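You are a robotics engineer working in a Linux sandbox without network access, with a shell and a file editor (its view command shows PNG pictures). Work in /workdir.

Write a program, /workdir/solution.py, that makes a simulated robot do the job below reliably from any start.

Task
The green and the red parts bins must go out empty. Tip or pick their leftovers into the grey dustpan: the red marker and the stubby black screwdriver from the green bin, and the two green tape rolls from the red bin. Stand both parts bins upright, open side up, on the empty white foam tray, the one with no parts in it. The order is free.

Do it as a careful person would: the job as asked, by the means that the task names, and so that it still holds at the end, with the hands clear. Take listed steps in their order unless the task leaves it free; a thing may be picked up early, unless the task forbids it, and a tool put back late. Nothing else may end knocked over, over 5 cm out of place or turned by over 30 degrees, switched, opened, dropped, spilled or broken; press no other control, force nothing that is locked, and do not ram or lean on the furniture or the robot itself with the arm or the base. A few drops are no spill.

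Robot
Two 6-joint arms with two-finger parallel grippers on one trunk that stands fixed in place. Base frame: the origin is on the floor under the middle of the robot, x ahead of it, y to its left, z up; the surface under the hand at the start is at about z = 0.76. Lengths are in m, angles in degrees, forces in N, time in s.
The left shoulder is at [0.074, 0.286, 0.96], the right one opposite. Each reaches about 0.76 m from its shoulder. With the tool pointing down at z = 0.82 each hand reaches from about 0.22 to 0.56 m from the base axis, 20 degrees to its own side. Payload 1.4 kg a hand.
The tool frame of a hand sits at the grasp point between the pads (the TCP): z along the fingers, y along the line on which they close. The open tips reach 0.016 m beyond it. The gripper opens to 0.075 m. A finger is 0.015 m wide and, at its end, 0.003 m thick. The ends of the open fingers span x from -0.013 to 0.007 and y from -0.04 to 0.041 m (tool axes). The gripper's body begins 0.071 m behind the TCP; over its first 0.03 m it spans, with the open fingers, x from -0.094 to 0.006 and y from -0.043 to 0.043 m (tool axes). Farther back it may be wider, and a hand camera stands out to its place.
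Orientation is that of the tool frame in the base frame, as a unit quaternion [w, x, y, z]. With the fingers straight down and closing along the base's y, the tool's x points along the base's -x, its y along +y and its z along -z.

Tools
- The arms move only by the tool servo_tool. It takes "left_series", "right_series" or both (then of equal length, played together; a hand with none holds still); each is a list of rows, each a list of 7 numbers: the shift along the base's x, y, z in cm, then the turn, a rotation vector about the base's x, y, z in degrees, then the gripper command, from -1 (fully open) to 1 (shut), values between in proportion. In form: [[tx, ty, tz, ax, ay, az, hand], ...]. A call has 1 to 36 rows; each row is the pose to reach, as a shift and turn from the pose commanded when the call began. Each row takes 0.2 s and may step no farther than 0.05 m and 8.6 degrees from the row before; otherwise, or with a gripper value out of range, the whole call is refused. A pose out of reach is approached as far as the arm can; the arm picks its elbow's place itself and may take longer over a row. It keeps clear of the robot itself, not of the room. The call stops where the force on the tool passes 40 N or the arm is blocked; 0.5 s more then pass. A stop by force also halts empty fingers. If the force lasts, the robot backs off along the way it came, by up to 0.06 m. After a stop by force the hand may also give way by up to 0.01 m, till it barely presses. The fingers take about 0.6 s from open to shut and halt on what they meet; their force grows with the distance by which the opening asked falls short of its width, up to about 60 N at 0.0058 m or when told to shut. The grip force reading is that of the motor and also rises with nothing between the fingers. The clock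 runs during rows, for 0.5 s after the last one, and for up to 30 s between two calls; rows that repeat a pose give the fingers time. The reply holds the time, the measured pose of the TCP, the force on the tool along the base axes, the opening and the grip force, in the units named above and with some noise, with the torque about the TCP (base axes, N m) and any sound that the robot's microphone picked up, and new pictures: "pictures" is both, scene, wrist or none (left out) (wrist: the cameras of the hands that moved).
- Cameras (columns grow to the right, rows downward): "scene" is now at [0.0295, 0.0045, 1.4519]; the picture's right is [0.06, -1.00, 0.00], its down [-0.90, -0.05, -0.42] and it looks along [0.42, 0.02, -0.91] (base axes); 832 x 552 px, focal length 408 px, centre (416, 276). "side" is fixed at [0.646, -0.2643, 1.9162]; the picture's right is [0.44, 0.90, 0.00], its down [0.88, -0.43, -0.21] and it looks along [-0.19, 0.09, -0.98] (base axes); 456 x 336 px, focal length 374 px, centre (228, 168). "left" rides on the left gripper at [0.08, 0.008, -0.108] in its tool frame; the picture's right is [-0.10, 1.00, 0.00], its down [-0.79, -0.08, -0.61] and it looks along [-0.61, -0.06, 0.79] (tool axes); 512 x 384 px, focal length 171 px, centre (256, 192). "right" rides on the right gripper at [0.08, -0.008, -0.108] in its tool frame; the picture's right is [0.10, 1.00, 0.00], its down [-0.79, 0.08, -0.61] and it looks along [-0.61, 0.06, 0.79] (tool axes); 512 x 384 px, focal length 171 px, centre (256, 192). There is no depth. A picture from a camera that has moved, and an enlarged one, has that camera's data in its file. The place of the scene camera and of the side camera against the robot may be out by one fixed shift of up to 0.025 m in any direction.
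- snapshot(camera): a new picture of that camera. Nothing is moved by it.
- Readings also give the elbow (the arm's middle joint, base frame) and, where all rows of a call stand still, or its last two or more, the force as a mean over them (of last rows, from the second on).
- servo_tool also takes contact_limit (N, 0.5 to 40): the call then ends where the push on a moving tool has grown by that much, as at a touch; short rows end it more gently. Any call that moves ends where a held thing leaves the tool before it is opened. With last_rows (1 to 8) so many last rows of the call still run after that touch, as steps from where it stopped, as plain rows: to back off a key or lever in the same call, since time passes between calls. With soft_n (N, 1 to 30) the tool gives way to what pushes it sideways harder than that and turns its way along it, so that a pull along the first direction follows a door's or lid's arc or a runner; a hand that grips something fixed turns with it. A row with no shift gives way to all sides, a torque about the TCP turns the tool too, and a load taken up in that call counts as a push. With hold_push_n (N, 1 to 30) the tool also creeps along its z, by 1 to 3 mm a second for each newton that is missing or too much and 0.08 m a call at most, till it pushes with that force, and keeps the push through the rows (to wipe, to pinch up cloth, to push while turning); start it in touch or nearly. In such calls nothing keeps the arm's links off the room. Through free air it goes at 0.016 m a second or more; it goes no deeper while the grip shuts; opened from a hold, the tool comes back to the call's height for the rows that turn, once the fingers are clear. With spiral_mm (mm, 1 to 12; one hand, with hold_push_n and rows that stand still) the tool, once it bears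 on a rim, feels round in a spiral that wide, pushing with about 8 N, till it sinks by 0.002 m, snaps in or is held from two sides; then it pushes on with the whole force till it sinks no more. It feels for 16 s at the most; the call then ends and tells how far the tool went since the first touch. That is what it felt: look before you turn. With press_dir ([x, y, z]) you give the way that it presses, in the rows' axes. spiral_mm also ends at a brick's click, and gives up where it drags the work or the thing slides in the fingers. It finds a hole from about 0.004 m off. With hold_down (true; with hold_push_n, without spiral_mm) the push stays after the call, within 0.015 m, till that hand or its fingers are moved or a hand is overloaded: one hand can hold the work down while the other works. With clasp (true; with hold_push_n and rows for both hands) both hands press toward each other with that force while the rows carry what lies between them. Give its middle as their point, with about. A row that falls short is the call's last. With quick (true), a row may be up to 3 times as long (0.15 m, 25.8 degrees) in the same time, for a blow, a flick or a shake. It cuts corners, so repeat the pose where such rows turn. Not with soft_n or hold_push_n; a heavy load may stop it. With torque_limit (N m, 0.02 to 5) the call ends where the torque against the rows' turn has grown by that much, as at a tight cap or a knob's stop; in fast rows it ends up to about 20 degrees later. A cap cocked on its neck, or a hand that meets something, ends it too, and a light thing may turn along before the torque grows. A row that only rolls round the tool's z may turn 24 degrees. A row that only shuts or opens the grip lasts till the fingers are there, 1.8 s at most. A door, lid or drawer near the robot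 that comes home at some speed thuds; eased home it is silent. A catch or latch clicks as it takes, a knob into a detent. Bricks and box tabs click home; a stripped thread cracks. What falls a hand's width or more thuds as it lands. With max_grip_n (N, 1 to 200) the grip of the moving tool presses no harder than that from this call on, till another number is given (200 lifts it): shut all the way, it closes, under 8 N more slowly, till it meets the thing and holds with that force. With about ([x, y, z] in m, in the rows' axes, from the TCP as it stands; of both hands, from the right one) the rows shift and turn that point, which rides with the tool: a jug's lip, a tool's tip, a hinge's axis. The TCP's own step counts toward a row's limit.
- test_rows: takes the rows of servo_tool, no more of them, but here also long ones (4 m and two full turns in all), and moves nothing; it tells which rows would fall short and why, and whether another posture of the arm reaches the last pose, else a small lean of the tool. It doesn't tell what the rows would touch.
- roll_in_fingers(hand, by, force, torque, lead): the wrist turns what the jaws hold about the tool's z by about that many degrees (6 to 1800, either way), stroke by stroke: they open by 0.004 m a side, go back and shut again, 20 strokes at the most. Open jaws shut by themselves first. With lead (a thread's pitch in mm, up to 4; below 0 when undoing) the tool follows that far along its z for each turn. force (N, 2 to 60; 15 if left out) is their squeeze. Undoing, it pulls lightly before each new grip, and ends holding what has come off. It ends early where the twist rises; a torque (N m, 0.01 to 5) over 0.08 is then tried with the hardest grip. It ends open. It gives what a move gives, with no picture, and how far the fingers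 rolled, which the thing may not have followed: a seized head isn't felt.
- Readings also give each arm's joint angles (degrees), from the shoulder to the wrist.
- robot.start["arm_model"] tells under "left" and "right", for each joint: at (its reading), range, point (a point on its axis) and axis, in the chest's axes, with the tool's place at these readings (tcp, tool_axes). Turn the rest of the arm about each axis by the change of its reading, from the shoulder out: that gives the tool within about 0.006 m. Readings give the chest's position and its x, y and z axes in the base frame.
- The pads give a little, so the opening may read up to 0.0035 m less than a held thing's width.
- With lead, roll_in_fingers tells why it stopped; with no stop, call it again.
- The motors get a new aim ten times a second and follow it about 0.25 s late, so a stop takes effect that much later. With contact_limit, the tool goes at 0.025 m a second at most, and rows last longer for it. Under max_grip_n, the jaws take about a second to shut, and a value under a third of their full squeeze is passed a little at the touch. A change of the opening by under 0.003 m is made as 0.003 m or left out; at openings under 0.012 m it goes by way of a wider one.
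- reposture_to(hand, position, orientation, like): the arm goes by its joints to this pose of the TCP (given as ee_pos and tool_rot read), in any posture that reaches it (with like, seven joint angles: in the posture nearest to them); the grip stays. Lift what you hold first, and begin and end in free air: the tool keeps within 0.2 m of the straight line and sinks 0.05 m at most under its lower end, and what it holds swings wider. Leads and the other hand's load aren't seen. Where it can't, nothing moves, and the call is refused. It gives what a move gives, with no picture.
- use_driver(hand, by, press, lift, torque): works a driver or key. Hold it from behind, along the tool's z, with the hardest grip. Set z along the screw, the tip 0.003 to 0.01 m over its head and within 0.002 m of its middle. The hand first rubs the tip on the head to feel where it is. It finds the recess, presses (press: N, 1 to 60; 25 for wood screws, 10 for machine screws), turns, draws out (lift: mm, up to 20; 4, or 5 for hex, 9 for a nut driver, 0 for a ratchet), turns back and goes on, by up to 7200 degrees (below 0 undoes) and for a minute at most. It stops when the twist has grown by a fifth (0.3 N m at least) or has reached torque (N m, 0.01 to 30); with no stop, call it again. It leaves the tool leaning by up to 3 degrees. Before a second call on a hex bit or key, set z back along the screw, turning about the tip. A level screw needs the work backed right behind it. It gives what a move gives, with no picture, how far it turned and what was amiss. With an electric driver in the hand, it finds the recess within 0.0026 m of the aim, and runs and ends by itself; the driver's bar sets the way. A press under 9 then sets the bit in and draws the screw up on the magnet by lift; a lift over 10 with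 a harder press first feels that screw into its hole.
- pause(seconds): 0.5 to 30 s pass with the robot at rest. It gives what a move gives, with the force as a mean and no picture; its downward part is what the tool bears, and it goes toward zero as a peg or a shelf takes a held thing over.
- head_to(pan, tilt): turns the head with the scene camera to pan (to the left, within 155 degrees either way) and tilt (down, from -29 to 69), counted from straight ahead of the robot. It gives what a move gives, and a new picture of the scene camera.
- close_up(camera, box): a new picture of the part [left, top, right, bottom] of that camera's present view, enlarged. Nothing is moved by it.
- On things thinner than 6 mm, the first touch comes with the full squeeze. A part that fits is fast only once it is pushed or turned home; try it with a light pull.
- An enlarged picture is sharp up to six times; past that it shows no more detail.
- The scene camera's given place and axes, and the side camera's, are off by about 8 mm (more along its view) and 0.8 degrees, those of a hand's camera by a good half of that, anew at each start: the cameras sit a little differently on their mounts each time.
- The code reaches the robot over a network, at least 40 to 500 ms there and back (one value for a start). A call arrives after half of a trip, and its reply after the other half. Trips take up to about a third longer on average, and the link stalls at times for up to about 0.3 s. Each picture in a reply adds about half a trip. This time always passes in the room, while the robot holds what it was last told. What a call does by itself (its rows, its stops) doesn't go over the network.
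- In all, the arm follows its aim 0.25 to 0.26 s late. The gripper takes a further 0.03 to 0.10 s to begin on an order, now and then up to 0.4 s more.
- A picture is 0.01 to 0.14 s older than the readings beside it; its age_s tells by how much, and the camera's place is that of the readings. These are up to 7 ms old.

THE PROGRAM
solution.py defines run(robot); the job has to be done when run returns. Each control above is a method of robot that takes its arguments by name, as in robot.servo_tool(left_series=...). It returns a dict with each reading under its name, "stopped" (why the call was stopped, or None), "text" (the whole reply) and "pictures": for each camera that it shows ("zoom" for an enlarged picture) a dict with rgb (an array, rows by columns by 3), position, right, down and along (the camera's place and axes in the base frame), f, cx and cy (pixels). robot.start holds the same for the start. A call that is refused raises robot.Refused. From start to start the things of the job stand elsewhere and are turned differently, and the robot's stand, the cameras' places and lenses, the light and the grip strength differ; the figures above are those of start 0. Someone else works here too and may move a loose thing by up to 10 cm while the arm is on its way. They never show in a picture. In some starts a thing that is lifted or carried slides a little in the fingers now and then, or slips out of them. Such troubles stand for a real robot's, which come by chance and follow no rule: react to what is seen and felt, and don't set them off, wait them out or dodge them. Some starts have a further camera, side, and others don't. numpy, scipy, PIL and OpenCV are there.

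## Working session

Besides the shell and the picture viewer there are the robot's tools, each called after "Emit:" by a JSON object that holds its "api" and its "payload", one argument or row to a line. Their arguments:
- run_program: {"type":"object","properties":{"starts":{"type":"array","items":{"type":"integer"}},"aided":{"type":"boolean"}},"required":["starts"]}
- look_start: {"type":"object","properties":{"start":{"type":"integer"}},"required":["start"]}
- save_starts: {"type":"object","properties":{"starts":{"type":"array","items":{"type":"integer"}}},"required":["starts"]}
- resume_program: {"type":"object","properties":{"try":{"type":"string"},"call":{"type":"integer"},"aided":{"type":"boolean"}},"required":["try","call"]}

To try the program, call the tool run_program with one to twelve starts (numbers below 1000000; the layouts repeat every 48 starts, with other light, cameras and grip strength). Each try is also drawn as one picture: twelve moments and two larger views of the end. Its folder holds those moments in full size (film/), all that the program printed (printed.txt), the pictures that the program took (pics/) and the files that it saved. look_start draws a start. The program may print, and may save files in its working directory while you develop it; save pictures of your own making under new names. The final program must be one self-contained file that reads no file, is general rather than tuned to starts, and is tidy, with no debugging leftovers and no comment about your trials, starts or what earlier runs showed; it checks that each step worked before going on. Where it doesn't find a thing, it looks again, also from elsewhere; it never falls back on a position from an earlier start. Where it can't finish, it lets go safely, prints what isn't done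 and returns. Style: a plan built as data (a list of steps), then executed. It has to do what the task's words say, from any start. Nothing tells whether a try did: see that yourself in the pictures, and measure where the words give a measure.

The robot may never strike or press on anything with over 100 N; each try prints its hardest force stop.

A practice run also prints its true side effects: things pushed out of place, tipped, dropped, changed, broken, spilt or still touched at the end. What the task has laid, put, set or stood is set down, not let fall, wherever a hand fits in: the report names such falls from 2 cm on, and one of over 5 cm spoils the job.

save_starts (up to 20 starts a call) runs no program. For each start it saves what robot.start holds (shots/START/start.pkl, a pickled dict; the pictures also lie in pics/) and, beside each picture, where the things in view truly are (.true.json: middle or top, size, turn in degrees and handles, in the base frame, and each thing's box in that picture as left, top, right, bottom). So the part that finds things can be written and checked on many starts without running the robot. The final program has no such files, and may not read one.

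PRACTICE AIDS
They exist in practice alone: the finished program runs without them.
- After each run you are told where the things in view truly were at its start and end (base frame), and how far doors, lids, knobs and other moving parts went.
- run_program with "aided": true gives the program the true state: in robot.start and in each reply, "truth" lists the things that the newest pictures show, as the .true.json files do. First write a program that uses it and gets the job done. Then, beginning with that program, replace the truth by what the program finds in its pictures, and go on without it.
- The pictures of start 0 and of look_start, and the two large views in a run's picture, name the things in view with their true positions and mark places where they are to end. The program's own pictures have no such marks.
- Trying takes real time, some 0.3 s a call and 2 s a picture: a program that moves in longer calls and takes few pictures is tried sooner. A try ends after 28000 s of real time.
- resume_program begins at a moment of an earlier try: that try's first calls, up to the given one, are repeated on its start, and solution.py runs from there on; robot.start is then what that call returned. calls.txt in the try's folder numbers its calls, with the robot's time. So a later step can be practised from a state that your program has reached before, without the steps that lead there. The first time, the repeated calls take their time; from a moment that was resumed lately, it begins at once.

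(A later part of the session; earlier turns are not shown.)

```bash
cd /workdir; cat build.sh; wc -l src/*.py; cat src/a_geom.py src/b_view.py
```

```text
#!/bin/bash
# ./build.sh -> dev build with logging;  ./build.sh final -> clean build
cd /workdir; cat src/[a-y]_*.py > core.py
if [ "$1" = final ]; then grep -v '# DEV$' core.py > solution.py; else cat core.py src/z_dev.py > solution.py; fi
python3 -m py_compile solution.py && rm -rf __pycache__
  202 src/a_geom.py
  291 src/b_view.py
  222 src/c_kin.py
  228 src/d_plan.py
  345 src/e_job.py
   67 src/z_dev.py
 1355 total
import cv2
import numpy as np
from scipy.spatial.transform import Rotation

BENCH = 0.76
UP = np.array([0.0, 0.0, 1.0])
DOWN = np.diag([-1.0, 1.0, -1.0])


# ---------------------------------------------------------------- geometry

def turn(vector):
    """The rotation matrix of a rotation vector in degrees."""
    return Rotation.from_rotvec(vector, degrees=True).as_matrix()


def turn_vector(matrix):
    return Rotation.from_matrix(matrix).as_rotvec(degrees=True)


def ramp(value, low, high):
    return np.clip((value - low) / (high - low), 0, 1)


def wrap(angle, period=360):
    return (angle + period / 2) % period - period / 2


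class Pose:
    """A frame (or an array of frames): its origin, and its axes as the columns of a matrix."""

    def __init__(self, pos=(0, 0, 0), rot=np.eye(3)):
        self.pos, self.rot = np.array(pos, float), np.array(rot, float)

    @staticmethod
    def flat(x, y, z, yaw):
        return Pose(np.stack(np.broadcast_arrays(x, y, z), -1), turn(np.multiply.outer(yaw, UP)))

    def __getitem__(self, index):
        return Pose(self.pos[index], self.rot[index])

    def __matmul__(self, other):
        return Pose(self.pos + (self.rot @ other.pos[..., None])[..., 0], self.rot @ other.rot)

    def inverse(self):
        back = np.swapaxes(self.rot, -1, -2)
        return Pose(-(back @ self.pos[..., None])[..., 0], back)

    def put(self, points):
        return np.asarray(points) @ np.swapaxes(self.rot, -1, -2) + (self.pos if self.pos.ndim == 1 else self.pos[:, None])

    def local(self, points):
        return (np.asarray(points) - self.pos) @ self.rot

    def moved(self, shift=(0, 0, 0), by=(0, 0, 0)):
        return Pose(self.pos + shift, turn(by) @ self.rot)

    def at_height(self, z):
        return Pose(self.pos * [1, 1, 0] + np.multiply.outer(z, UP), self.rot)

    def toward(self, other, part):
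        return self.moved(np.multiply.outer(part, other.pos - self.pos),
                          np.multiply.outer(part, turn_vector(other.rot @ self.rot.T)))

    def gap(self, other):
        return np.linalg.norm(other.pos - self.pos), np.linalg.norm(turn_vector(other.rot @ self.rot.T))

    @property
    def yaw(self):
        return np.degrees(np.arctan2(self.rot[..., 1, 0], self.rot[..., 0, 0]))

    @property
    def tilt(self):
        return np.degrees(np.arccos(np.clip(self.rot[..., 2, 2], -1, 1)))


def combinations(*choices):
    """Every combination of the choices, as one array for each."""
    return [grid.ravel() for grid in np.meshgrid(*choices, indexing="ij")]


def rounded(half_x, half_y, radius, z):
    """The corner points of a level rectangle with rounded corners."""
    return np.array([(sx * (half_x - radius * (1 - np.cos(a))), sy * (half_y - radius * (1 - np.sin(a))), z)
                     for sx in (1, -1) for sy in (1, -1) for a in np.radians([0, 45, 90])])


def block(xs, ys, zs):
    return np.array([(x, y, z) for x in xs for y in ys for z in zs], float)


def both_sides(solid):
    return [np.array(solid, float), np.array(solid, float) * [1, -1, 1]]


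def patch(xs, ys, step=0.003):
    """Points that fill a level rectangle."""
    return block(*[np.linspace(a, b, int(round((b - a) / step)) + 1) for a, b in (xs, ys)], [0])


def rings(*radii):
    angles = np.radians(np.arange(0, 360, 15))
    return np.vstack([np.c_[r * np.cos(angles), r * np.sin(angles), 0 * angles] for r in radii])


def beside(xs, y):
    return np.vstack(both_sides(patch(xs, (y, y))))


# ---------------------------------------------------------------- the shapes of the things

BIN_LENGTH, BIN_WIDTH, BIN_HEIGHT, BIN_SILL, BIN_WALL = 0.1175, 0.075, 0.125, 0.069, 0.003


def bin_solids():
    """A parts bin as convex solids; its x points to the low front wall."""
    def ring(z, inset=0.0):
        draft = 1 - z / BIN_HEIGHT
        return rounded(BIN_LENGTH - 0.003 * draft - inset, BIN_WIDTH - 0.003 * draft - inset, 0.006 - inset, z)

    wall = np.vstack([ring(z, inset) for z in (BIN_SILL, BIN_HEIGHT) for inset in (0, BIN_WALL)])
    x, y = wall[:, 0], wall[:, 1]
    stub = np.vstack([wall[(x > 0) & (y > 0)], block([0.1145, 0.1168], [0.062], [BIN_SILL, BIN_HEIGHT])])
    return [np.vstack([ring(0), ring(BIN_SILL)]), wall[x < 0], *both_sides(wall[y > 0]), *both_sides(stub)]


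def pan_solids():
    """The dustpan as convex solids; its x points from the handle to the lip."""
    side = [(x, y, z) for y in (0.119, 0.1225) for x, z in ((-0.043, 0), (-0.043, 0.049), (0.007, 0.049), (0.161, 0))]
    return [block([-0.043, 0.1715], [-0.1205, 0.1205], [0, 0.002]), *both_sides(side),
            block([-0.043, -0.04], [-0.1225, 0.1225], [0, 0.049]),
            np.vstack([rings(0.011)[:, [2, 0, 1]] + [x, 0, 0.051] for x in (-0.167, -0.04)])]


SOLIDS = {"bin": bin_solids(), "pan": pan_solids(), "bench": [block([0, 1], [-1, 1], [0])],
          "tray": [np.vstack([rounded(0.181, 0.197, 0.012, z) for z in (0, 0.028)])]}
SOLIDS["fingertips"] = both_sides([(0.006, 0.0375, 0.016), (-0.006, 0.0375, 0.016), (0.006, 0.0385, 0.016),
                                   (-0.006, 0.0385, 0.016), (0.006, 0.0375, -0.03), (-0.044, 0.0375, -0.03),
                                   (0.006, 0.0515, -0.03)])

# Cuts through a finger: place along the tool's z, far end along its x, thickness.
FINGER = [(0.016, -0.007, 0.002), (-0.01, -0.03, 0.009), (-0.033, -0.058, 0.016), (-0.046, -0.091, 0.025),
          (-0.064, -0.091, 0.025)]


def gripper_solids(opening):
    """The fingers and the body of a gripper in its tool frame."""
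    cuts = [block([0.007, far], [opening / 2, opening / 2 + thick], [z]) for z, far, thick in FINGER]
    fingers = [solid for pair in zip(cuts, cuts[1:]) for solid in both_sides(np.vstack(pair))]
    return fingers + [block([-0.093, 0.006], [-0.044, 0.044], [-0.056, -0.1]),
                      block([-0.078, -0.013], [-0.03, 0.03], [-0.085, -0.2])]


def camera_solids(hand):
    """The hand camera and its stalk in the tool frame."""
    y = 0.008 if hand == "left" else -0.008
    return [Pose([0.08, y, -0.108], turn([0, -37.6, 0])).put(block([-0.011, 0.011], [-0.0125, 0.0125], [-0.021, 0])),
            block([-0.015, 0.075], [y - 0.008, y + 0.008], [-0.124, -0.115])]


# What stands up from each thing, as boxes (x, y and z limits), and its inner floor (x and y limits, height).
WALLS = {
    "bin": [((-0.1175, 0.1175), (0.0705, 0.076), (0, 0.125)), ((-0.1175, 0.1175), (-0.076, -0.0705), (0, 0.125)),
            ((-0.1175, -0.1115), (-0.075, 0.075), (0, 0.125)), ((-0.1175, -0.108), (-0.07, 0.07), (0.1, 0.115)),
            ((0.1115, 0.1175), (-0.075, 0.075), (0, BIN_SILL)),
            ((0.113, 0.1175), (0.062, 0.075), (0, 0.125)), ((0.113, 0.1175), (-0.075, -0.062), (0, 0.125))],
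    "pan": [((-0.043, -0.04), (-0.1225, 0.1225), (0, 0.049)), ((-0.04, -0.028), (-0.12, 0.12), (0.04, 0.049)),
            ((-0.171, -0.035), (-0.011, 0.011), (0.036, 0.064))] +
           [((x0, x1), ys, (0, z)) for x0, x1, z in ((-0.043, 0.045, 0.049), (0.045, 0.1, 0.037), (0.1, 0.161, 0.019))
            for ys in ((0.119, 0.1225), (-0.1225, -0.119))],
    "tray": [((-0.181, 0.181), ys, (0, 0.028)) for ys in ((0.18, 0.197), (-0.197, -0.18))] +
            [(xs, (-0.197, 0.197), (0, 0.028)) for xs in ((0.165, 0.181), (-0.181, -0.165))]}
FLOORS = {"bin": ((-0.1115, 0.1115), (-0.069, 0.069), 0.004), "pan": ((-0.04, 0.12), (-0.119, 0.119), 0.003),
          "tray": ((-0.165, 0.165), (-0.18, 0.18), 0.02), "bench": ((0.0, 0.3), (-0.3, 0.65), 0.0)}
WORK_AREA = ((0.2, 0.75), (-0.7, 0.65))


# The leftovers. Each has its body as boxes, the height at which it is seen, a mark (a point and its colour) and
# its looks: colour, points that have it, points round them that don't, and the weight of this feature.
LEFTOVERS = {
    "tape": dict(
        body=[((-0.031, 0.031), (-0.016, 0.016), (0, 0.019)), ((-0.016, 0.016), (-0.031, 0.031), (0, 0.019)),
              ((-0.024, 0.024), (-0.024, 0.024), (0, 0.019))],
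        width=0.062, middle=0.009, pinch=(0, 0, 0.009), height=0.019, mark=((0.025, 0, 0), "green"), turns=[0],
        looks=[("green", rings(0.0215, 0.025), rings(0.011, 0.0155), 0.65),
               ("green", rings(0.025, 0.028), rings(0.04, 0.045), 0.35)]),
    "marker": dict(
        body=[((-0.0675, 0.0675), (-0.009, 0.009), (0, 0.018))],
        width=0.018, middle=0.009, pinch=(0, 0, 0.009), height=0.009, mark=((0.047, 0, 0), "red"), turns=range(0, 360, 8),
        looks=[("red", np.vstack([patch((0.031, 0.064), (-0.006, 0.006)), patch((-0.064, -0.061), (-0.004, 0.004))]),
                np.vstack([beside((0.031, 0.064), 0.014), patch((0.073, 0.076), (-0.006, 0.006)),
                           patch((0.009, 0.018), (-0.006, 0.006))]), 0.5),
               ("white", patch((-0.05, 0.02), (-0.005, 0.005)), patch((0.031, 0.049), (-0.006, 0.006)), 0.25),
               ("white", patch((-0.05, 0.02), (-0.006, 0.006)), beside((-0.05, 0.02), 0.014), 0.25)]),
    "screwdriver": dict(
        body=[((-0.0475, 0.002), (-0.018, 0.018), (0, 0.034)), ((0, 0.0475), (-0.003, 0.003), (0, 0.02))],
        width=0.034, middle=0.0165, pinch=(-0.023, 0, 0.0165), height=0.0165, mark=((-0.024, 0, 0), "black"), turns=range(0, 360, 8),
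        looks=[("black", patch((-0.044, -0.004), (-0.012, 0.012)),
                np.vstack([beside((-0.044, -0.002), 0.024), patch((-0.055, -0.055), (-0.015, 0.015)),
                           beside((0.008, 0.011), 0.009), beside((0.008, 0.011), 0.014)]), 0.8),
               ("black", patch((0.034, 0.046), (-0.001, 0.001), 0.002), beside((0.034, 0.046), 0.008), 0.1),
               ("grey", patch((0.008, 0.046), (-0.001, 0.001), 0.002), beside((0.012, 0.046), 0.008), 0.1)])}


# ---------------------------------------------------------------- pictures

def white_balance(rgb):
    """Gains that make the brightest colourless parts of a picture neutral."""
    pixels = cv2.GaussianBlur(rgb, (0, 0), 1.0).reshape(-1, 3).astype(np.float32) + 1
    gains = np.ones(3, np.float32)
    for limit in (0.4, 0.2, 0.1):
        even = pixels * gains
        plain = pixels[(np.ptp(even, axis=1) < limit * even.max(1)) & (pixels.max(1) < 245)]
        bright = np.median(plain[plain.sum(1) >= np.percentile(plain.sum(1), 93)], axis=0)
        gains = bright.mean() / bright
    return gains


class View:
    """A picture, the pose of its camera, and how well each pixel matches the colours that matter."""

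    def __init__(self, picture, gains):
        axes = np.array([picture[name] for name in ("right", "down", "along")]).T
        self.pose = Pose(picture["position"], Rotation.from_matrix(axes).as_matrix())
        self.f, self.centre = picture["f"], np.array([picture["cx"], picture["cy"]]) - 0.5
        self.rgb = cv2.GaussianBlur(picture["rgb"].astype(np.float32) * (gains / 255).astype(np.float32), (0, 0), 0.7)
        self.shape = self.rgb.shape[:2]
        self.hidden = np.zeros(self.shape, np.float32)
        hue, sat, value = cv2.split(cv2.cvtColor(self.rgb, cv2.COLOR_RGB2HSV))
        value = value / np.percentile(value, 99)
        chroma = sat * value / (value + 0.02)
        grey = 1 - ramp(chroma, 0.17, 0.32)
        self.colour = {
            "red": ramp(chroma, 0.3, 0.48) * ramp(abs(wrap(hue - 2)), 26, 14),
            "green": ramp(chroma, 0.16, 0.3) * ramp(hue, 70, 90) * ramp(hue, 156, 140),
            "bench": ramp(chroma, 0.2, 0.35) * ramp(hue, 140, 156) * ramp(hue, 215, 200),
            "grey": grey,
            "white": grey * ramp(value, 0.25, 0.42),
            "black": (1 - ramp(chroma, 0.22, 0.38)) * ramp(value, 0.42, 0.3)}

    def pixels(self, points):
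        local = self.pose.local(points)
        return local[..., :2] / np.maximum(local[..., 2:], 1e-3) * self.f + self.centre

    @staticmethod
    def read(image, pixels, outside=0.0):
        grid = np.clip(pixels, -9, 2e4).astype(np.float32).reshape(-1, 2)
        rows = np.vstack([grid, np.zeros((1000 - len(grid) % 1000, 2), np.float32)]).reshape(-1, 1000, 2)
        found = cv2.remap(image, rows, None, cv2.INTER_LINEAR, borderValue=outside)
        return found.reshape(-1, *image.shape[2:])[:len(grid)].reshape(pixels.shape[:-1] + image.shape[2:])

    def hulls(self, solids):
        """The outline of each convex solid, in pixels and in the camera's frame."""
        near = 0.012
        for solid in solids:
            local = self.pose.local(solid)
            front, back = local[local[:, 2] > near], local[local[:, 2] <= near]
            if len(front) < 3:
                continue
            part = (front[:, None, 2:] - near) / (front[:, None, 2:] - back[None, :, 2:])
            local = np.vstack([front, (front[:, None] + part * (back[None] - front[:, None])).reshape(-1, 3)])
            pixels = local[:, :2] / local[:, 2:] * self.f + self.centre
            order = cv2.convexHull(pixels.astype(np.float32), returnPoints=False)[:, 0]
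            yield pixels[order], local[order]

    def cover(self, solids, grow=0):
        """The pixels that these solids cover."""
        mask = np.zeros(self.shape, np.uint8)
        for pixels, _ in self.hulls(solids):
            cv2.fillConvexPoly(mask, np.round(pixels * 8).astype(np.int32), 1, shift=3)
        if grow:
            mask = cv2.dilate(mask, cv2.getStructuringElement(cv2.MORPH_ELLIPSE, (2 * grow + 1,) * 2))
        return mask.astype(np.float32)

    def outline(self, solids, step=5.0):
        """Points on the silhouette of these solids, and its outward normals in the picture."""
        points, normals = [np.zeros((0, 3))], [np.zeros((0, 2))]
        for pixels, local in self.hulls(solids):
            edges = np.roll(pixels, -1, axis=0) - pixels
            for i, length in enumerate(np.linalg.norm(edges, axis=1)):
                a, b = local[i], local[(i + 1) % len(local)]
                if length > step:
                    part = (np.arange(int(length / step))[:, None] + 0.5) / int(length / step)
                    points.append(((1 - part) * a / a[2] + part * b / b[2]) / ((1 - part) / a[2] + part / b[2]))
                    normals.append(np.tile([edges[i, 1] / length, -edges[i, 0] / length], (len(part), 1)))
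        points, normals = self.pose.put(np.vstack(points)), np.vstack(normals)
        pixels = self.pixels(points)
        keep = (self.read(self.cover(solids), pixels + 2 * normals, 1.0) < 0.3) & \
               (self.read(self.hidden, pixels, 1.0) < 0.3)
        return points[keep], normals[keep]

    def edge_offsets(self, colour, points, normals, reach):
        """How far along each normal the colour ends, and whether it clearly does."""
        steps = np.arange(-reach - 3, reach + 4)
        lines = self.pixels(points)[:, None] + steps[None, :, None] * normals[:, None]
        level, hidden = self.read(self.colour[colour], lines), self.read(self.hidden, lines, 1.0)
        count, rows = 2 * reach + 1, np.arange(len(points))
        fall = sum(level[:, k:k + count] - level[:, 4 + k:4 + k + count] for k in range(3)) / 3
        fall *= sum(hidden[:, k:k + count] for k in (0, 3, 6)) < 0.3
        best = np.argmax(fall - 0.25 * abs(steps[3:-3]) / reach, axis=1)
        near = level[rows[:, None], best[:, None] + np.arange(7)]
        drops = np.maximum(near[:, :-1] - near[:, 1:], 0) ** 2 + 1e-6
        return best - reach + drops @ np.arange(-2.5, 3) / drops.sum(1), fall[rows, best] > 0.35


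class Thing:
    """A bin, the dustpan or the tray."""

    def __init__(self, name, kind, colour, pose=None):
        self.name, self.kind, self.colour, self.pose = name, kind, colour, pose
        self.match, self.seen = 0.0, 0
        body = np.vstack(SOLIDS[kind][:4])
        self.box = np.c_[body.min(0), body.max(0)]

    def solids(self):
        return [self.pose.put(solid) for solid in SOLIDS[self.kind]]

    def walls(self):
        return [(self.pose, box) for box in WALLS.get(self.kind, [])]

    def holds(self, point, margin=0.0):
        """Whether a point lies over this thing's inner floor."""
        local = self.pose.local(point)
        return all(low + margin <= value <= high - margin for value, (low, high) in zip(local, FLOORS[self.kind][:2]))


def in_sight(eyes, points, walls):
    """For each eye and each point, whether none of the walls stands between them."""
    clear = np.ones((len(eyes), len(points)), bool)
    for frame, box in walls:
        start = frame.local(eyes)[:, None]
        way = frame.local(points) - start + 1e-9
        ends = np.stack([(limit - start) / way for limit in np.transpose(box)])
        enter, leave = ends.min(0).max(-1), ends.max(0).min(-1)
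        clear &= (enter >= leave) | (enter > 0.98) | (leave < 0)
    return clear


def visible_outline(view, thing, others):
    points, normals = view.outline(thing.solids())
    boxes = [(other.pose, other.box + [-0.003, 0.003]) for other in others if other is not thing]
    keep = in_sight(view.pose.pos[None], points, boxes)[0]
    return points[keep], normals[keep]


def align(view, things, camera_play, plays, reaches, pivot=None):
    """Fit the silhouettes of the things to the picture by moving them and the camera.

    A play is the expected error of a pose: three shifts (m) and three turns (degrees). The camera turns about
    the pivot. The reaches are the search distances in pixels, one for each round.
    """
    pivot = Pose(view.pose.pos if pivot is None else pivot)
    mount, firsts = pivot.inverse() @ view.pose, [pivot] + [thing.pose for thing in things]
    play = np.concatenate([camera_play, *plays]).astype(float)
    state = np.zeros(len(play))
    for reach in reaches:
        rows, misses = [np.zeros((0, len(play)))], [np.zeros(0)]
        for k, thing in enumerate(things, 1):
            points, normals = visible_outline(view, thing, things)
            thing.seen, thing.match = len(points), 0.0
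            if len(points) == 0:
                continue
            miss, clear = view.edge_offsets(thing.colour, points, normals, reach)
            thing.match = np.mean(clear & (abs(miss) < 2))
            points, normals, local = points[clear], normals[clear], view.pose.local(points[clear])
            slope = np.c_[normals, -np.sum(normals * local[:, :2], axis=1) / local[:, 2]] * view.f / local[:, 2:]
            slope = slope @ view.pose.rot.T
            row = np.zeros((len(points), len(play)))
            row[:, :6] = -np.c_[slope, np.radians(np.cross(points - pivot.pos - state[:3] * play[:3], slope))]
            row[:, 6 * k:6 * k + 6] = np.c_[slope, np.radians(np.cross(points - thing.pose.pos, slope))]
            rows.append(row * play)
            misses.append(miss[clear])
        rows, misses, change = np.vstack(rows), np.concatenate(misses), np.zeros(len(play))
        for width in (reach / 2, reach / 4, reach / 6):
            weight = 1 / (1 + ((misses - rows @ change) / max(width, 0.8)) ** 2) / (1 + reach / 3) ** 2
            change = np.linalg.solve(rows.T @ (rows * weight[:, None]) + np.eye(len(play)),
                                     rows.T @ (weight * misses) - state)
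        state += change
        poses = [first.moved(move[:3], move[3:]) for first, move in zip(firsts, (state * play).reshape(-1, 6))]
        view.pose = poses[0] @ mount
        for thing, pose in zip(things, poses[1:]):
            thing.pose = pose


LEVEL = np.array([1, 1, 0, 0, 0, 1])


def outline_match(view, thing, others):
    """How much of a thing's visible silhouette the picture bears out."""
    points, normals = visible_outline(view, thing, others)
    if len(points) < 30:
        return 0.0
    miss, clear = view.edge_offsets(thing.colour, points, normals, 3)
    return np.mean(clear * ramp(abs(miss), 3, 0.5))


def bench_edge(view):
    """How far ahead of the robot the bench begins."""
    xs = np.arange(0.1, 0.6, 0.002)
    lines = block(xs, np.arange(-0.6, 0.6, 0.01), [BENCH]).reshape(len(xs), -1, 3)
    share = view.read(view.colour["bench"], view.pixels(lines)).mean(1)
    return xs[np.argmax(share > 0.15)]


def search(view, thing, others, height):
    """Look for a thing all over the bench: the likeliest blobs of its colour, then its silhouette in every turn."""
    cell, (xs, ys) = 0.005, WORK_AREA
    grid = block(np.arange(xs[0] - 0.2, xs[1] + 0.3, cell), np.arange(ys[0] - 0.3, ys[1] + 0.3, cell), [0])
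    grid = grid.reshape(len(np.unique(grid[:, 0])), -1, 3)
    middle, half = thing.box.mean(1), np.ptp(thing.box, axis=1) / 2
    plan = view.read(view.colour[thing.colour] * (1 - view.hidden), view.pixels(grid + UP * (BENCH + middle[2])))
    inner, outer = (int(2 * size / cell) | 1 for size in (half[:2].min(), half[:2].max() + 0.04))
    blobs = 1.6 * cv2.blur(plan, (inner, inner)) - cv2.blur(plan, (outer, outer))
    blobs[(grid[..., 0] < xs[0]) | (grid[..., 0] > xs[1]) | (grid[..., 1] < ys[0]) | (grid[..., 1] > ys[1])] = -1
    best = (-1, None)
    for _ in range(3):
        centre = grid[np.unravel_index(np.argmax(blobs), blobs.shape)]
        blobs[np.linalg.norm(grid - centre, axis=2) < 0.1] = -1
        for yaw in range(-90, 90 if thing.kind == "tray" else 270, 30):
            pose = Pose.flat(*centre[:2], height(centre), yaw)
            trial = Thing(thing.name, thing.kind, thing.colour, pose.moved(-pose.rot @ (middle * [1, 1, 0])))
            align(view, [trial], np.zeros(6), [[0.05, 0.05, 0.01, 0, 0, 30]], [20, 16, 12, 8, 5, 3, 3])
            best = max(best, (outline_match(view, trial, others), trial.pose), key=lambda pair: pair[0])
        if best[0] > 0.65:
            break
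    return best


class Leftover:
    """A leftover, the thing that it lies on or in, and its pose in that thing's frame."""

    def __init__(self, kind, home, local, score, shown):
        self.kind, self.home, self.local, self.score, self.shown = kind, home, local, score, shown

    @property
    def pose(self):
        return self.home.pose @ self.local

    def walls(self):
        return [(self.pose, box) for box in LEFTOVERS[self.kind]["body"]]

    def is_at(self, other):
        return self.kind == other.kind and np.linalg.norm(self.pose.pos - other.pose.pos) < 0.045


def hidden_above(view, things, height):
    """The pixels in which a level plane is hidden by the robot or by what stands on the bench."""
    solids = [pose.put(block(*box)) for thing in things for pose, box in thing.walls()]
    solids = [np.maximum(solid, [-9, -9, height]) for solid in solids if solid[:, 2].max() > height]
    return np.maximum(view.hidden, view.cover(solids, 1))


def spot(view, kind, home, things):
    """The leftovers of one kind that a picture shows on or in a thing."""
    model, (xs, ys, floor) = LEFTOVERS[kind], FLOORS[home.kind]
    plane = home.pose @ Pose(UP * (floor + model["height"]))
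    shown = 1 - hidden_above(view, things, plane.pos[2])
    layers = {name: np.dstack([view.colour[name] * shown, shown]) for name, *_ in model["looks"]}

    def sample(name, points, centres, yaws):
        spun = np.einsum("nij,pj->npi", turn(yaws[:, None] * UP), points)
        return view.read(layers[name], view.pixels(plane.put(centres[:, None] + spun))).mean(1).T

    def rate(centres, yaws):
        score, seen = 0, 0
        for name, inside, outside, weight in model["looks"]:
            (hit, part), (spill, rim) = sample(name, inside, centres, yaws), sample(name, outside, centres, yaws)
            score += weight * (hit / (part + 0.1) * 1.1 - (spill + 0.02) / (rim + 0.04))
            seen += weight * part
        return score * ramp(seen, 0.15, 0.45), seen

    marks, (mark, colour) = patch(xs, ys, 0.004), model["mark"]
    marks = marks[view.read(layers[colour], view.pixels(plane.put(marks)))[:, 0] > 0.5]
    yaws = np.tile(np.array(model["turns"], float), len(marks))
    if len(yaws) == 0:
        return []
    centres = np.repeat(marks, len(model["turns"]), axis=0) - turn(yaws[:, None] * UP) @ mark
    scores = np.concatenate([rate(centres[k:k + 5000], yaws[k:k + 5000])[0] for k in range(0, len(yaws), 5000)])
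    found = []
    while scores.max() > 0.35 and len(found) < 3:
        centre, yaw = centres[np.argmax(scores)], yaws[np.argmax(scores)]
        for span in (0.004, 0.002):
            steps = np.linspace(-span, span, 7)
            near = block(steps, steps, steps * 2000 if len(model["turns"]) > 1 else [0])
            score, seen = rate(centre + near * [1, 1, 0], yaw + near[:, 2])
            weight = np.exp((score - score.max()) / 0.01)
            shift = weight @ near / weight.sum()
            centre, yaw = centre + shift * [1, 1, 0], yaw + shift[2]
        scores[np.linalg.norm(centres - centre, axis=1) < 0.05] = 0
        scores[np.linalg.norm(np.repeat(marks, len(model["turns"]), axis=0) - centre - turn(yaw * UP) @ mark, axis=1) < 0.03] = 0
        local = Pose.flat(*centre[:2], floor, yaw)
        found.append(Leftover(kind, home, local, score.max(), seen[np.argmax(score)]))
    return [item for item in found if item.score > 0.5]
```

```bash
cd /workdir; cat src/c_kin.py
```

```text
# ---------------------------------------------------------------- the arms

SIDE = {"left": 1, "right": -1}
UPPER_ARM, FOREARM, FOREARM_BEND, WRIST_LINK = 0.264, 0.2522, np.radians(13.76), 0.074
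WRIST_TO_TCP = np.array([0.044, 0.0, 0.1663])


def arm_base(hand):
    return np.array([0.06, 0.3 * SIDE[hand], 0.9602])


def joints_for(hand, poses):
    """Joint angles (degrees, both arms counted alike) for tool poses, and the slack left in the arm's stretch."""
    tx, tz = poses.rot[..., :, 0], poses.rot[..., :, 2]
    wrist = poses.pos - poses.rot @ WRIST_TO_TCP - arm_base(hand)
    swing = np.arctan2(wrist[..., 1], wrist[..., 0])
    c, s = np.cos(swing), np.sin(swing)
    pitch = np.arctan2(-tz[..., 2], tz[..., 0] * c + tz[..., 1] * s)
    out = np.hypot(wrist[..., 0], wrist[..., 1]) - 0.02 - WRIST_LINK * np.cos(pitch)
    high = wrist[..., 2] + WRIST_LINK * np.sin(pitch)
    span = np.hypot(out, high)
    bend = np.arccos(np.clip((span ** 2 - UPPER_ARM ** 2 - FOREARM ** 2) / (2 * UPPER_ARM * FOREARM), -1, 1))
    shoulder = np.arctan2(out, high) - np.arctan2(FOREARM * np.sin(bend), UPPER_ARM + FOREARM * np.cos(bend))
    elbow = bend + FOREARM_BEND
    level = np.stack([-np.sin(pitch) * c, -np.sin(pitch) * s, -np.cos(pitch)], -1)
    roll = np.arctan2(np.sum(np.cross(level, tx) * tz, -1), np.sum(level * tx, -1))
    aside = np.arcsin(np.clip(tz[..., 1] * c - tz[..., 0] * s, -1, 1))
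    angles = np.stack([swing, shoulder, elbow, pitch - shoulder - elbow + np.pi / 2, aside, roll], -1)
    return np.degrees(angles), UPPER_ARM + FOREARM - span


def pose_for(hand, angles):
    swing, shoulder, elbow, flex, aside, roll = np.radians(angles)
    pitch, fore = shoulder + elbow + flex - np.pi / 2, shoulder + elbow - FOREARM_BEND
    out = 0.02 + UPPER_ARM * np.sin(shoulder) + FOREARM * np.sin(fore) + WRIST_LINK * np.cos(pitch)
    high = UPPER_ARM * np.cos(shoulder) + FOREARM * np.cos(fore) - WRIST_LINK * np.sin(pitch)
    rot = (Rotation.from_euler("ZYZ", [swing, pitch, aside]) * Rotation.from_euler("YZ", [np.pi / 2, roll])).as_matrix()
    return Pose(arm_base(hand) + [out * np.cos(swing), out * np.sin(swing), high] + rot @ WRIST_TO_TCP, rot)


def reach_margin(hand, poses):
    """How well within the arm's reach tool poses lie: 0 at its limit, 1 when at ease."""
    angles, slack = joints_for(hand, poses)
    return np.min([slack / 0.03, (88 - abs(angles[..., 3])) / 12, (118 - abs(angles[..., 5])) / 15,
                   (70 - abs(angles[..., 4])) / 15, (150 - angles[..., 2]) / 15, (angles[..., 1] + 40) / 15], axis=0)


class Trouble(Exception):
    """Something did not go as planned: the step has to begin again with a new look."""


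class Arm:
    """One arm. Its poses are those in the frame of the things: the readings plus the error last seen by its camera."""

    FRICTION = np.array([0.15, 0.45, 0.45, 0.25, 0.25, 0.25])
    RAISED = np.array([0, 8, 88, 72, 0, 0])
    WIDEST = 0.075

    def __init__(self, robot, hand):
        self.robot, self.hand, self.reply = robot, hand, robot.start
        self.shift, self.twist, self.lead = np.zeros(3), np.zeros(3), np.zeros(6)
        self.opening, self.located_at = self.WIDEST, np.full(3, 9.0)
        picture = robot.start["pictures"][hand]
        self.gains = white_balance(picture["rgb"])
        view = View(picture, self.gains)
        view.pose = self.read.inverse() @ view.pose
        view.hidden[int(0.64 * view.shape[0]):] = 1
        align(view, [Thing("fingertips", "fingertips", "black", Pose())], [0.005] * 3 + [0.45] * 3, [np.zeros(6)],
              [14, 10, 7, 5, 3, 3])
        self.mount = view.pose

    @property
    def read(self):
        w, x, y, z = self.reply[self.hand + "_tool_rot"]
        return Pose(self.reply[self.hand + "_ee_pos"], Rotation.from_quat([x, y, z, w]).as_matrix())

    @property
    def pose(self):
        return self.read.moved(self.shift, self.twist)

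    @property
    def angles(self):
        return joints_for(self.hand, self.read)[0]

    @property
    def width(self):
        return self.reply[self.hand + "_width"]

    def as_read(self, poses):
        return poses.moved(-self.shift, -self.twist)

    def margin(self, poses):
        return reach_margin(self.hand, self.as_read(poses))

    def drawn_in(self, pose):
        """This pose, moved toward the shoulder as far as it takes to reach it."""
        poses = pose.toward(Pose(arm_base(self.hand), pose.rot).at_height(pose.pos[2]), np.arange(0, 0.3, 0.01))
        return poses[np.argmax(self.margin(poses) > 0.2)]

    def locate(self, pose):
        """Take it that the tool truly is at this pose."""
        self.shift, self.twist = pose.pos - self.read.pos, turn_vector(pose.rot @ self.read.rot.T)
        self.located_at = pose.pos

    @property
    def doubt(self):
        """The likely error of the tool's pose, which grows with the way since it was last seen."""
        way = min(np.linalg.norm(self.pose.pos - self.located_at), 0.35)
        return np.repeat([0.003 + 0.04 * way, 1 + 6 * way], 3)

    def solids(self):
        """Rough solids round the arm and its gripper."""
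        joints = [arm_base(self.hand), np.array(self.reply[self.hand + "_elbow"]), self.read.put(-WRIST_TO_TCP)]
        ball = block(*[[-0.05, 0.05]] * 3)
        return [np.vstack([ball + a, ball + b]) for a, b in zip(joints, joints[1:])] + \
               [self.pose.put(solid) for solid in gripper_solids(self.width) + camera_solids(self.hand)]

    def view(self):
        self.order([np.zeros(6)], pictures="wrist")
        view = View(self.reply["pictures"][self.hand], self.gains)
        view.pose = self.mount
        view.hidden = view.cover(gripper_solids(self.width), 3)
        view.pose = self.pose @ self.mount
        return view

    def order(self, rows, **options):
        series = [[*map(float, row), float(1 - 2 * self.opening / self.WIDEST)] for row in rows]
        self.reply = self.robot.servo_tool(**{self.hand + "_series": series}, **options)
        return self.reply["stopped"]

    def follow(self, path, **options):
        """Run through joint angles, each joint led by its friction. Tells why the arm stopped, if it did."""
        for first in range(0, len(path), 36):
            at, rows = self.angles, []
            start = pose_for(self.hand, at + self.lead)
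            for angles in path[first:first + 36]:
                self.lead, at = np.clip(self.lead + 4 * (angles - at), -self.FRICTION, self.FRICTION), angles
                pose = pose_for(self.hand, angles + self.lead)
                rows.append([*100 * (pose.pos - start.pos), *turn_vector(pose.rot @ start.rot.T)])
            stopped = self.order(rows, **options)
            if stopped:
                self.lead = np.zeros(6)
                return stopped

    def line(self, goals, step):
        """The joint angles along straight lines through the goals."""
        path, start = [], self.pose
        for goal in goals:
            distance, angle = start.gap(goal)
            count = int(max(distance / step, angle / (200 * step))) + 1
            poses = start.toward(goal, np.arange(1, count + 1) / count)
            if self.margin(poses[-1]) < -0.02:
                raise Trouble("a pose is out of reach")
            path += list(joints_for(self.hand, self.as_read(poses))[0])
            start = goal
        return path

    def run(self, path):
        stopped = self.follow(path + path[-1:])
        if stopped:
            raise Trouble(f"the {self.hand} arm stopped: {stopped}")

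    def glide(self, *goals, step=0.02):
        self.run(self.line(goals, step))

    def settle(self, goal, step=0.02):
        """Go straight to a pose and correct what the soft joints leave of the way."""
        for _ in range(4):
            distance, angle = self.pose.gap(goal)
            if distance > 0.0017 or angle > 0.8:
                self.glide(goal, step=step)
        print("   settle", np.round(self.pose.pos - goal.pos, 4), round(self.pose.gap(goal)[1], 1))  # DEV

    def lower(self, goal):
        """Go down to a pose slowly. Tells how far above it something stopped the hand.

        The joints' friction can end the move as a touch does, so a touch counts when it comes again in one place.
        """
        last = np.inf
        for _ in range(4):
            stopped = self.follow(self.line([goal], 0.005), contact_limit=20)
            left = self.pose.pos[2] - goal.pos[2]
            print("   lower", stopped and stopped[:60], np.round(self.pose.pos - goal.pos, 4), self.reply[self.hand + "_contact_force"])  # DEV
            if not stopped or left < 0.004 or last - left < 0.004:
                break
            last = left
        return left

    def swing(self, *stations):
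        """Go through free air by the joints."""
        path, start = [], self.angles
        for angles in stations:
            count = int(max(abs(angles - start) @ [1, 1, 1, 0.5, 0.5, 0] / 4.5, abs(angles - start).sum() / 7)) + 1
            path += list(np.linspace(start, angles, count + 1)[1:])
            start = angles
        self.run(path)

    def raised(self, swing):
        return self.RAISED + [swing, 0, 0, 0, 0, 0]

    def travel(self, goal, opening):
        """Go to a pose above the things, by way of a raised and drawn-in posture if it is far."""
        self.opening, angles = opening, joints_for(self.hand, self.as_read(goal))[0]
        if self.pose.gap(goal)[0] > 0.1:
            self.swing(self.raised(self.angles[0]), self.raised(angles[0]), angles)
        else:
            self.glide(goal)

    def park(self):
        parked = self.raised({"left": 35, "right": -55}[self.hand])
        if abs(self.angles - parked).max() > 5:
            self.swing(self.raised(self.angles[0]), parked)

    @property
    def loaded(self):
        return self.opening == 0 and self.width > 0.0012

    def grip(self, opening, force=200):
        self.opening = min(opening, self.WIDEST)
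        self.order([np.zeros(6)] * (3 if opening else 7), max_grip_n=force)
```

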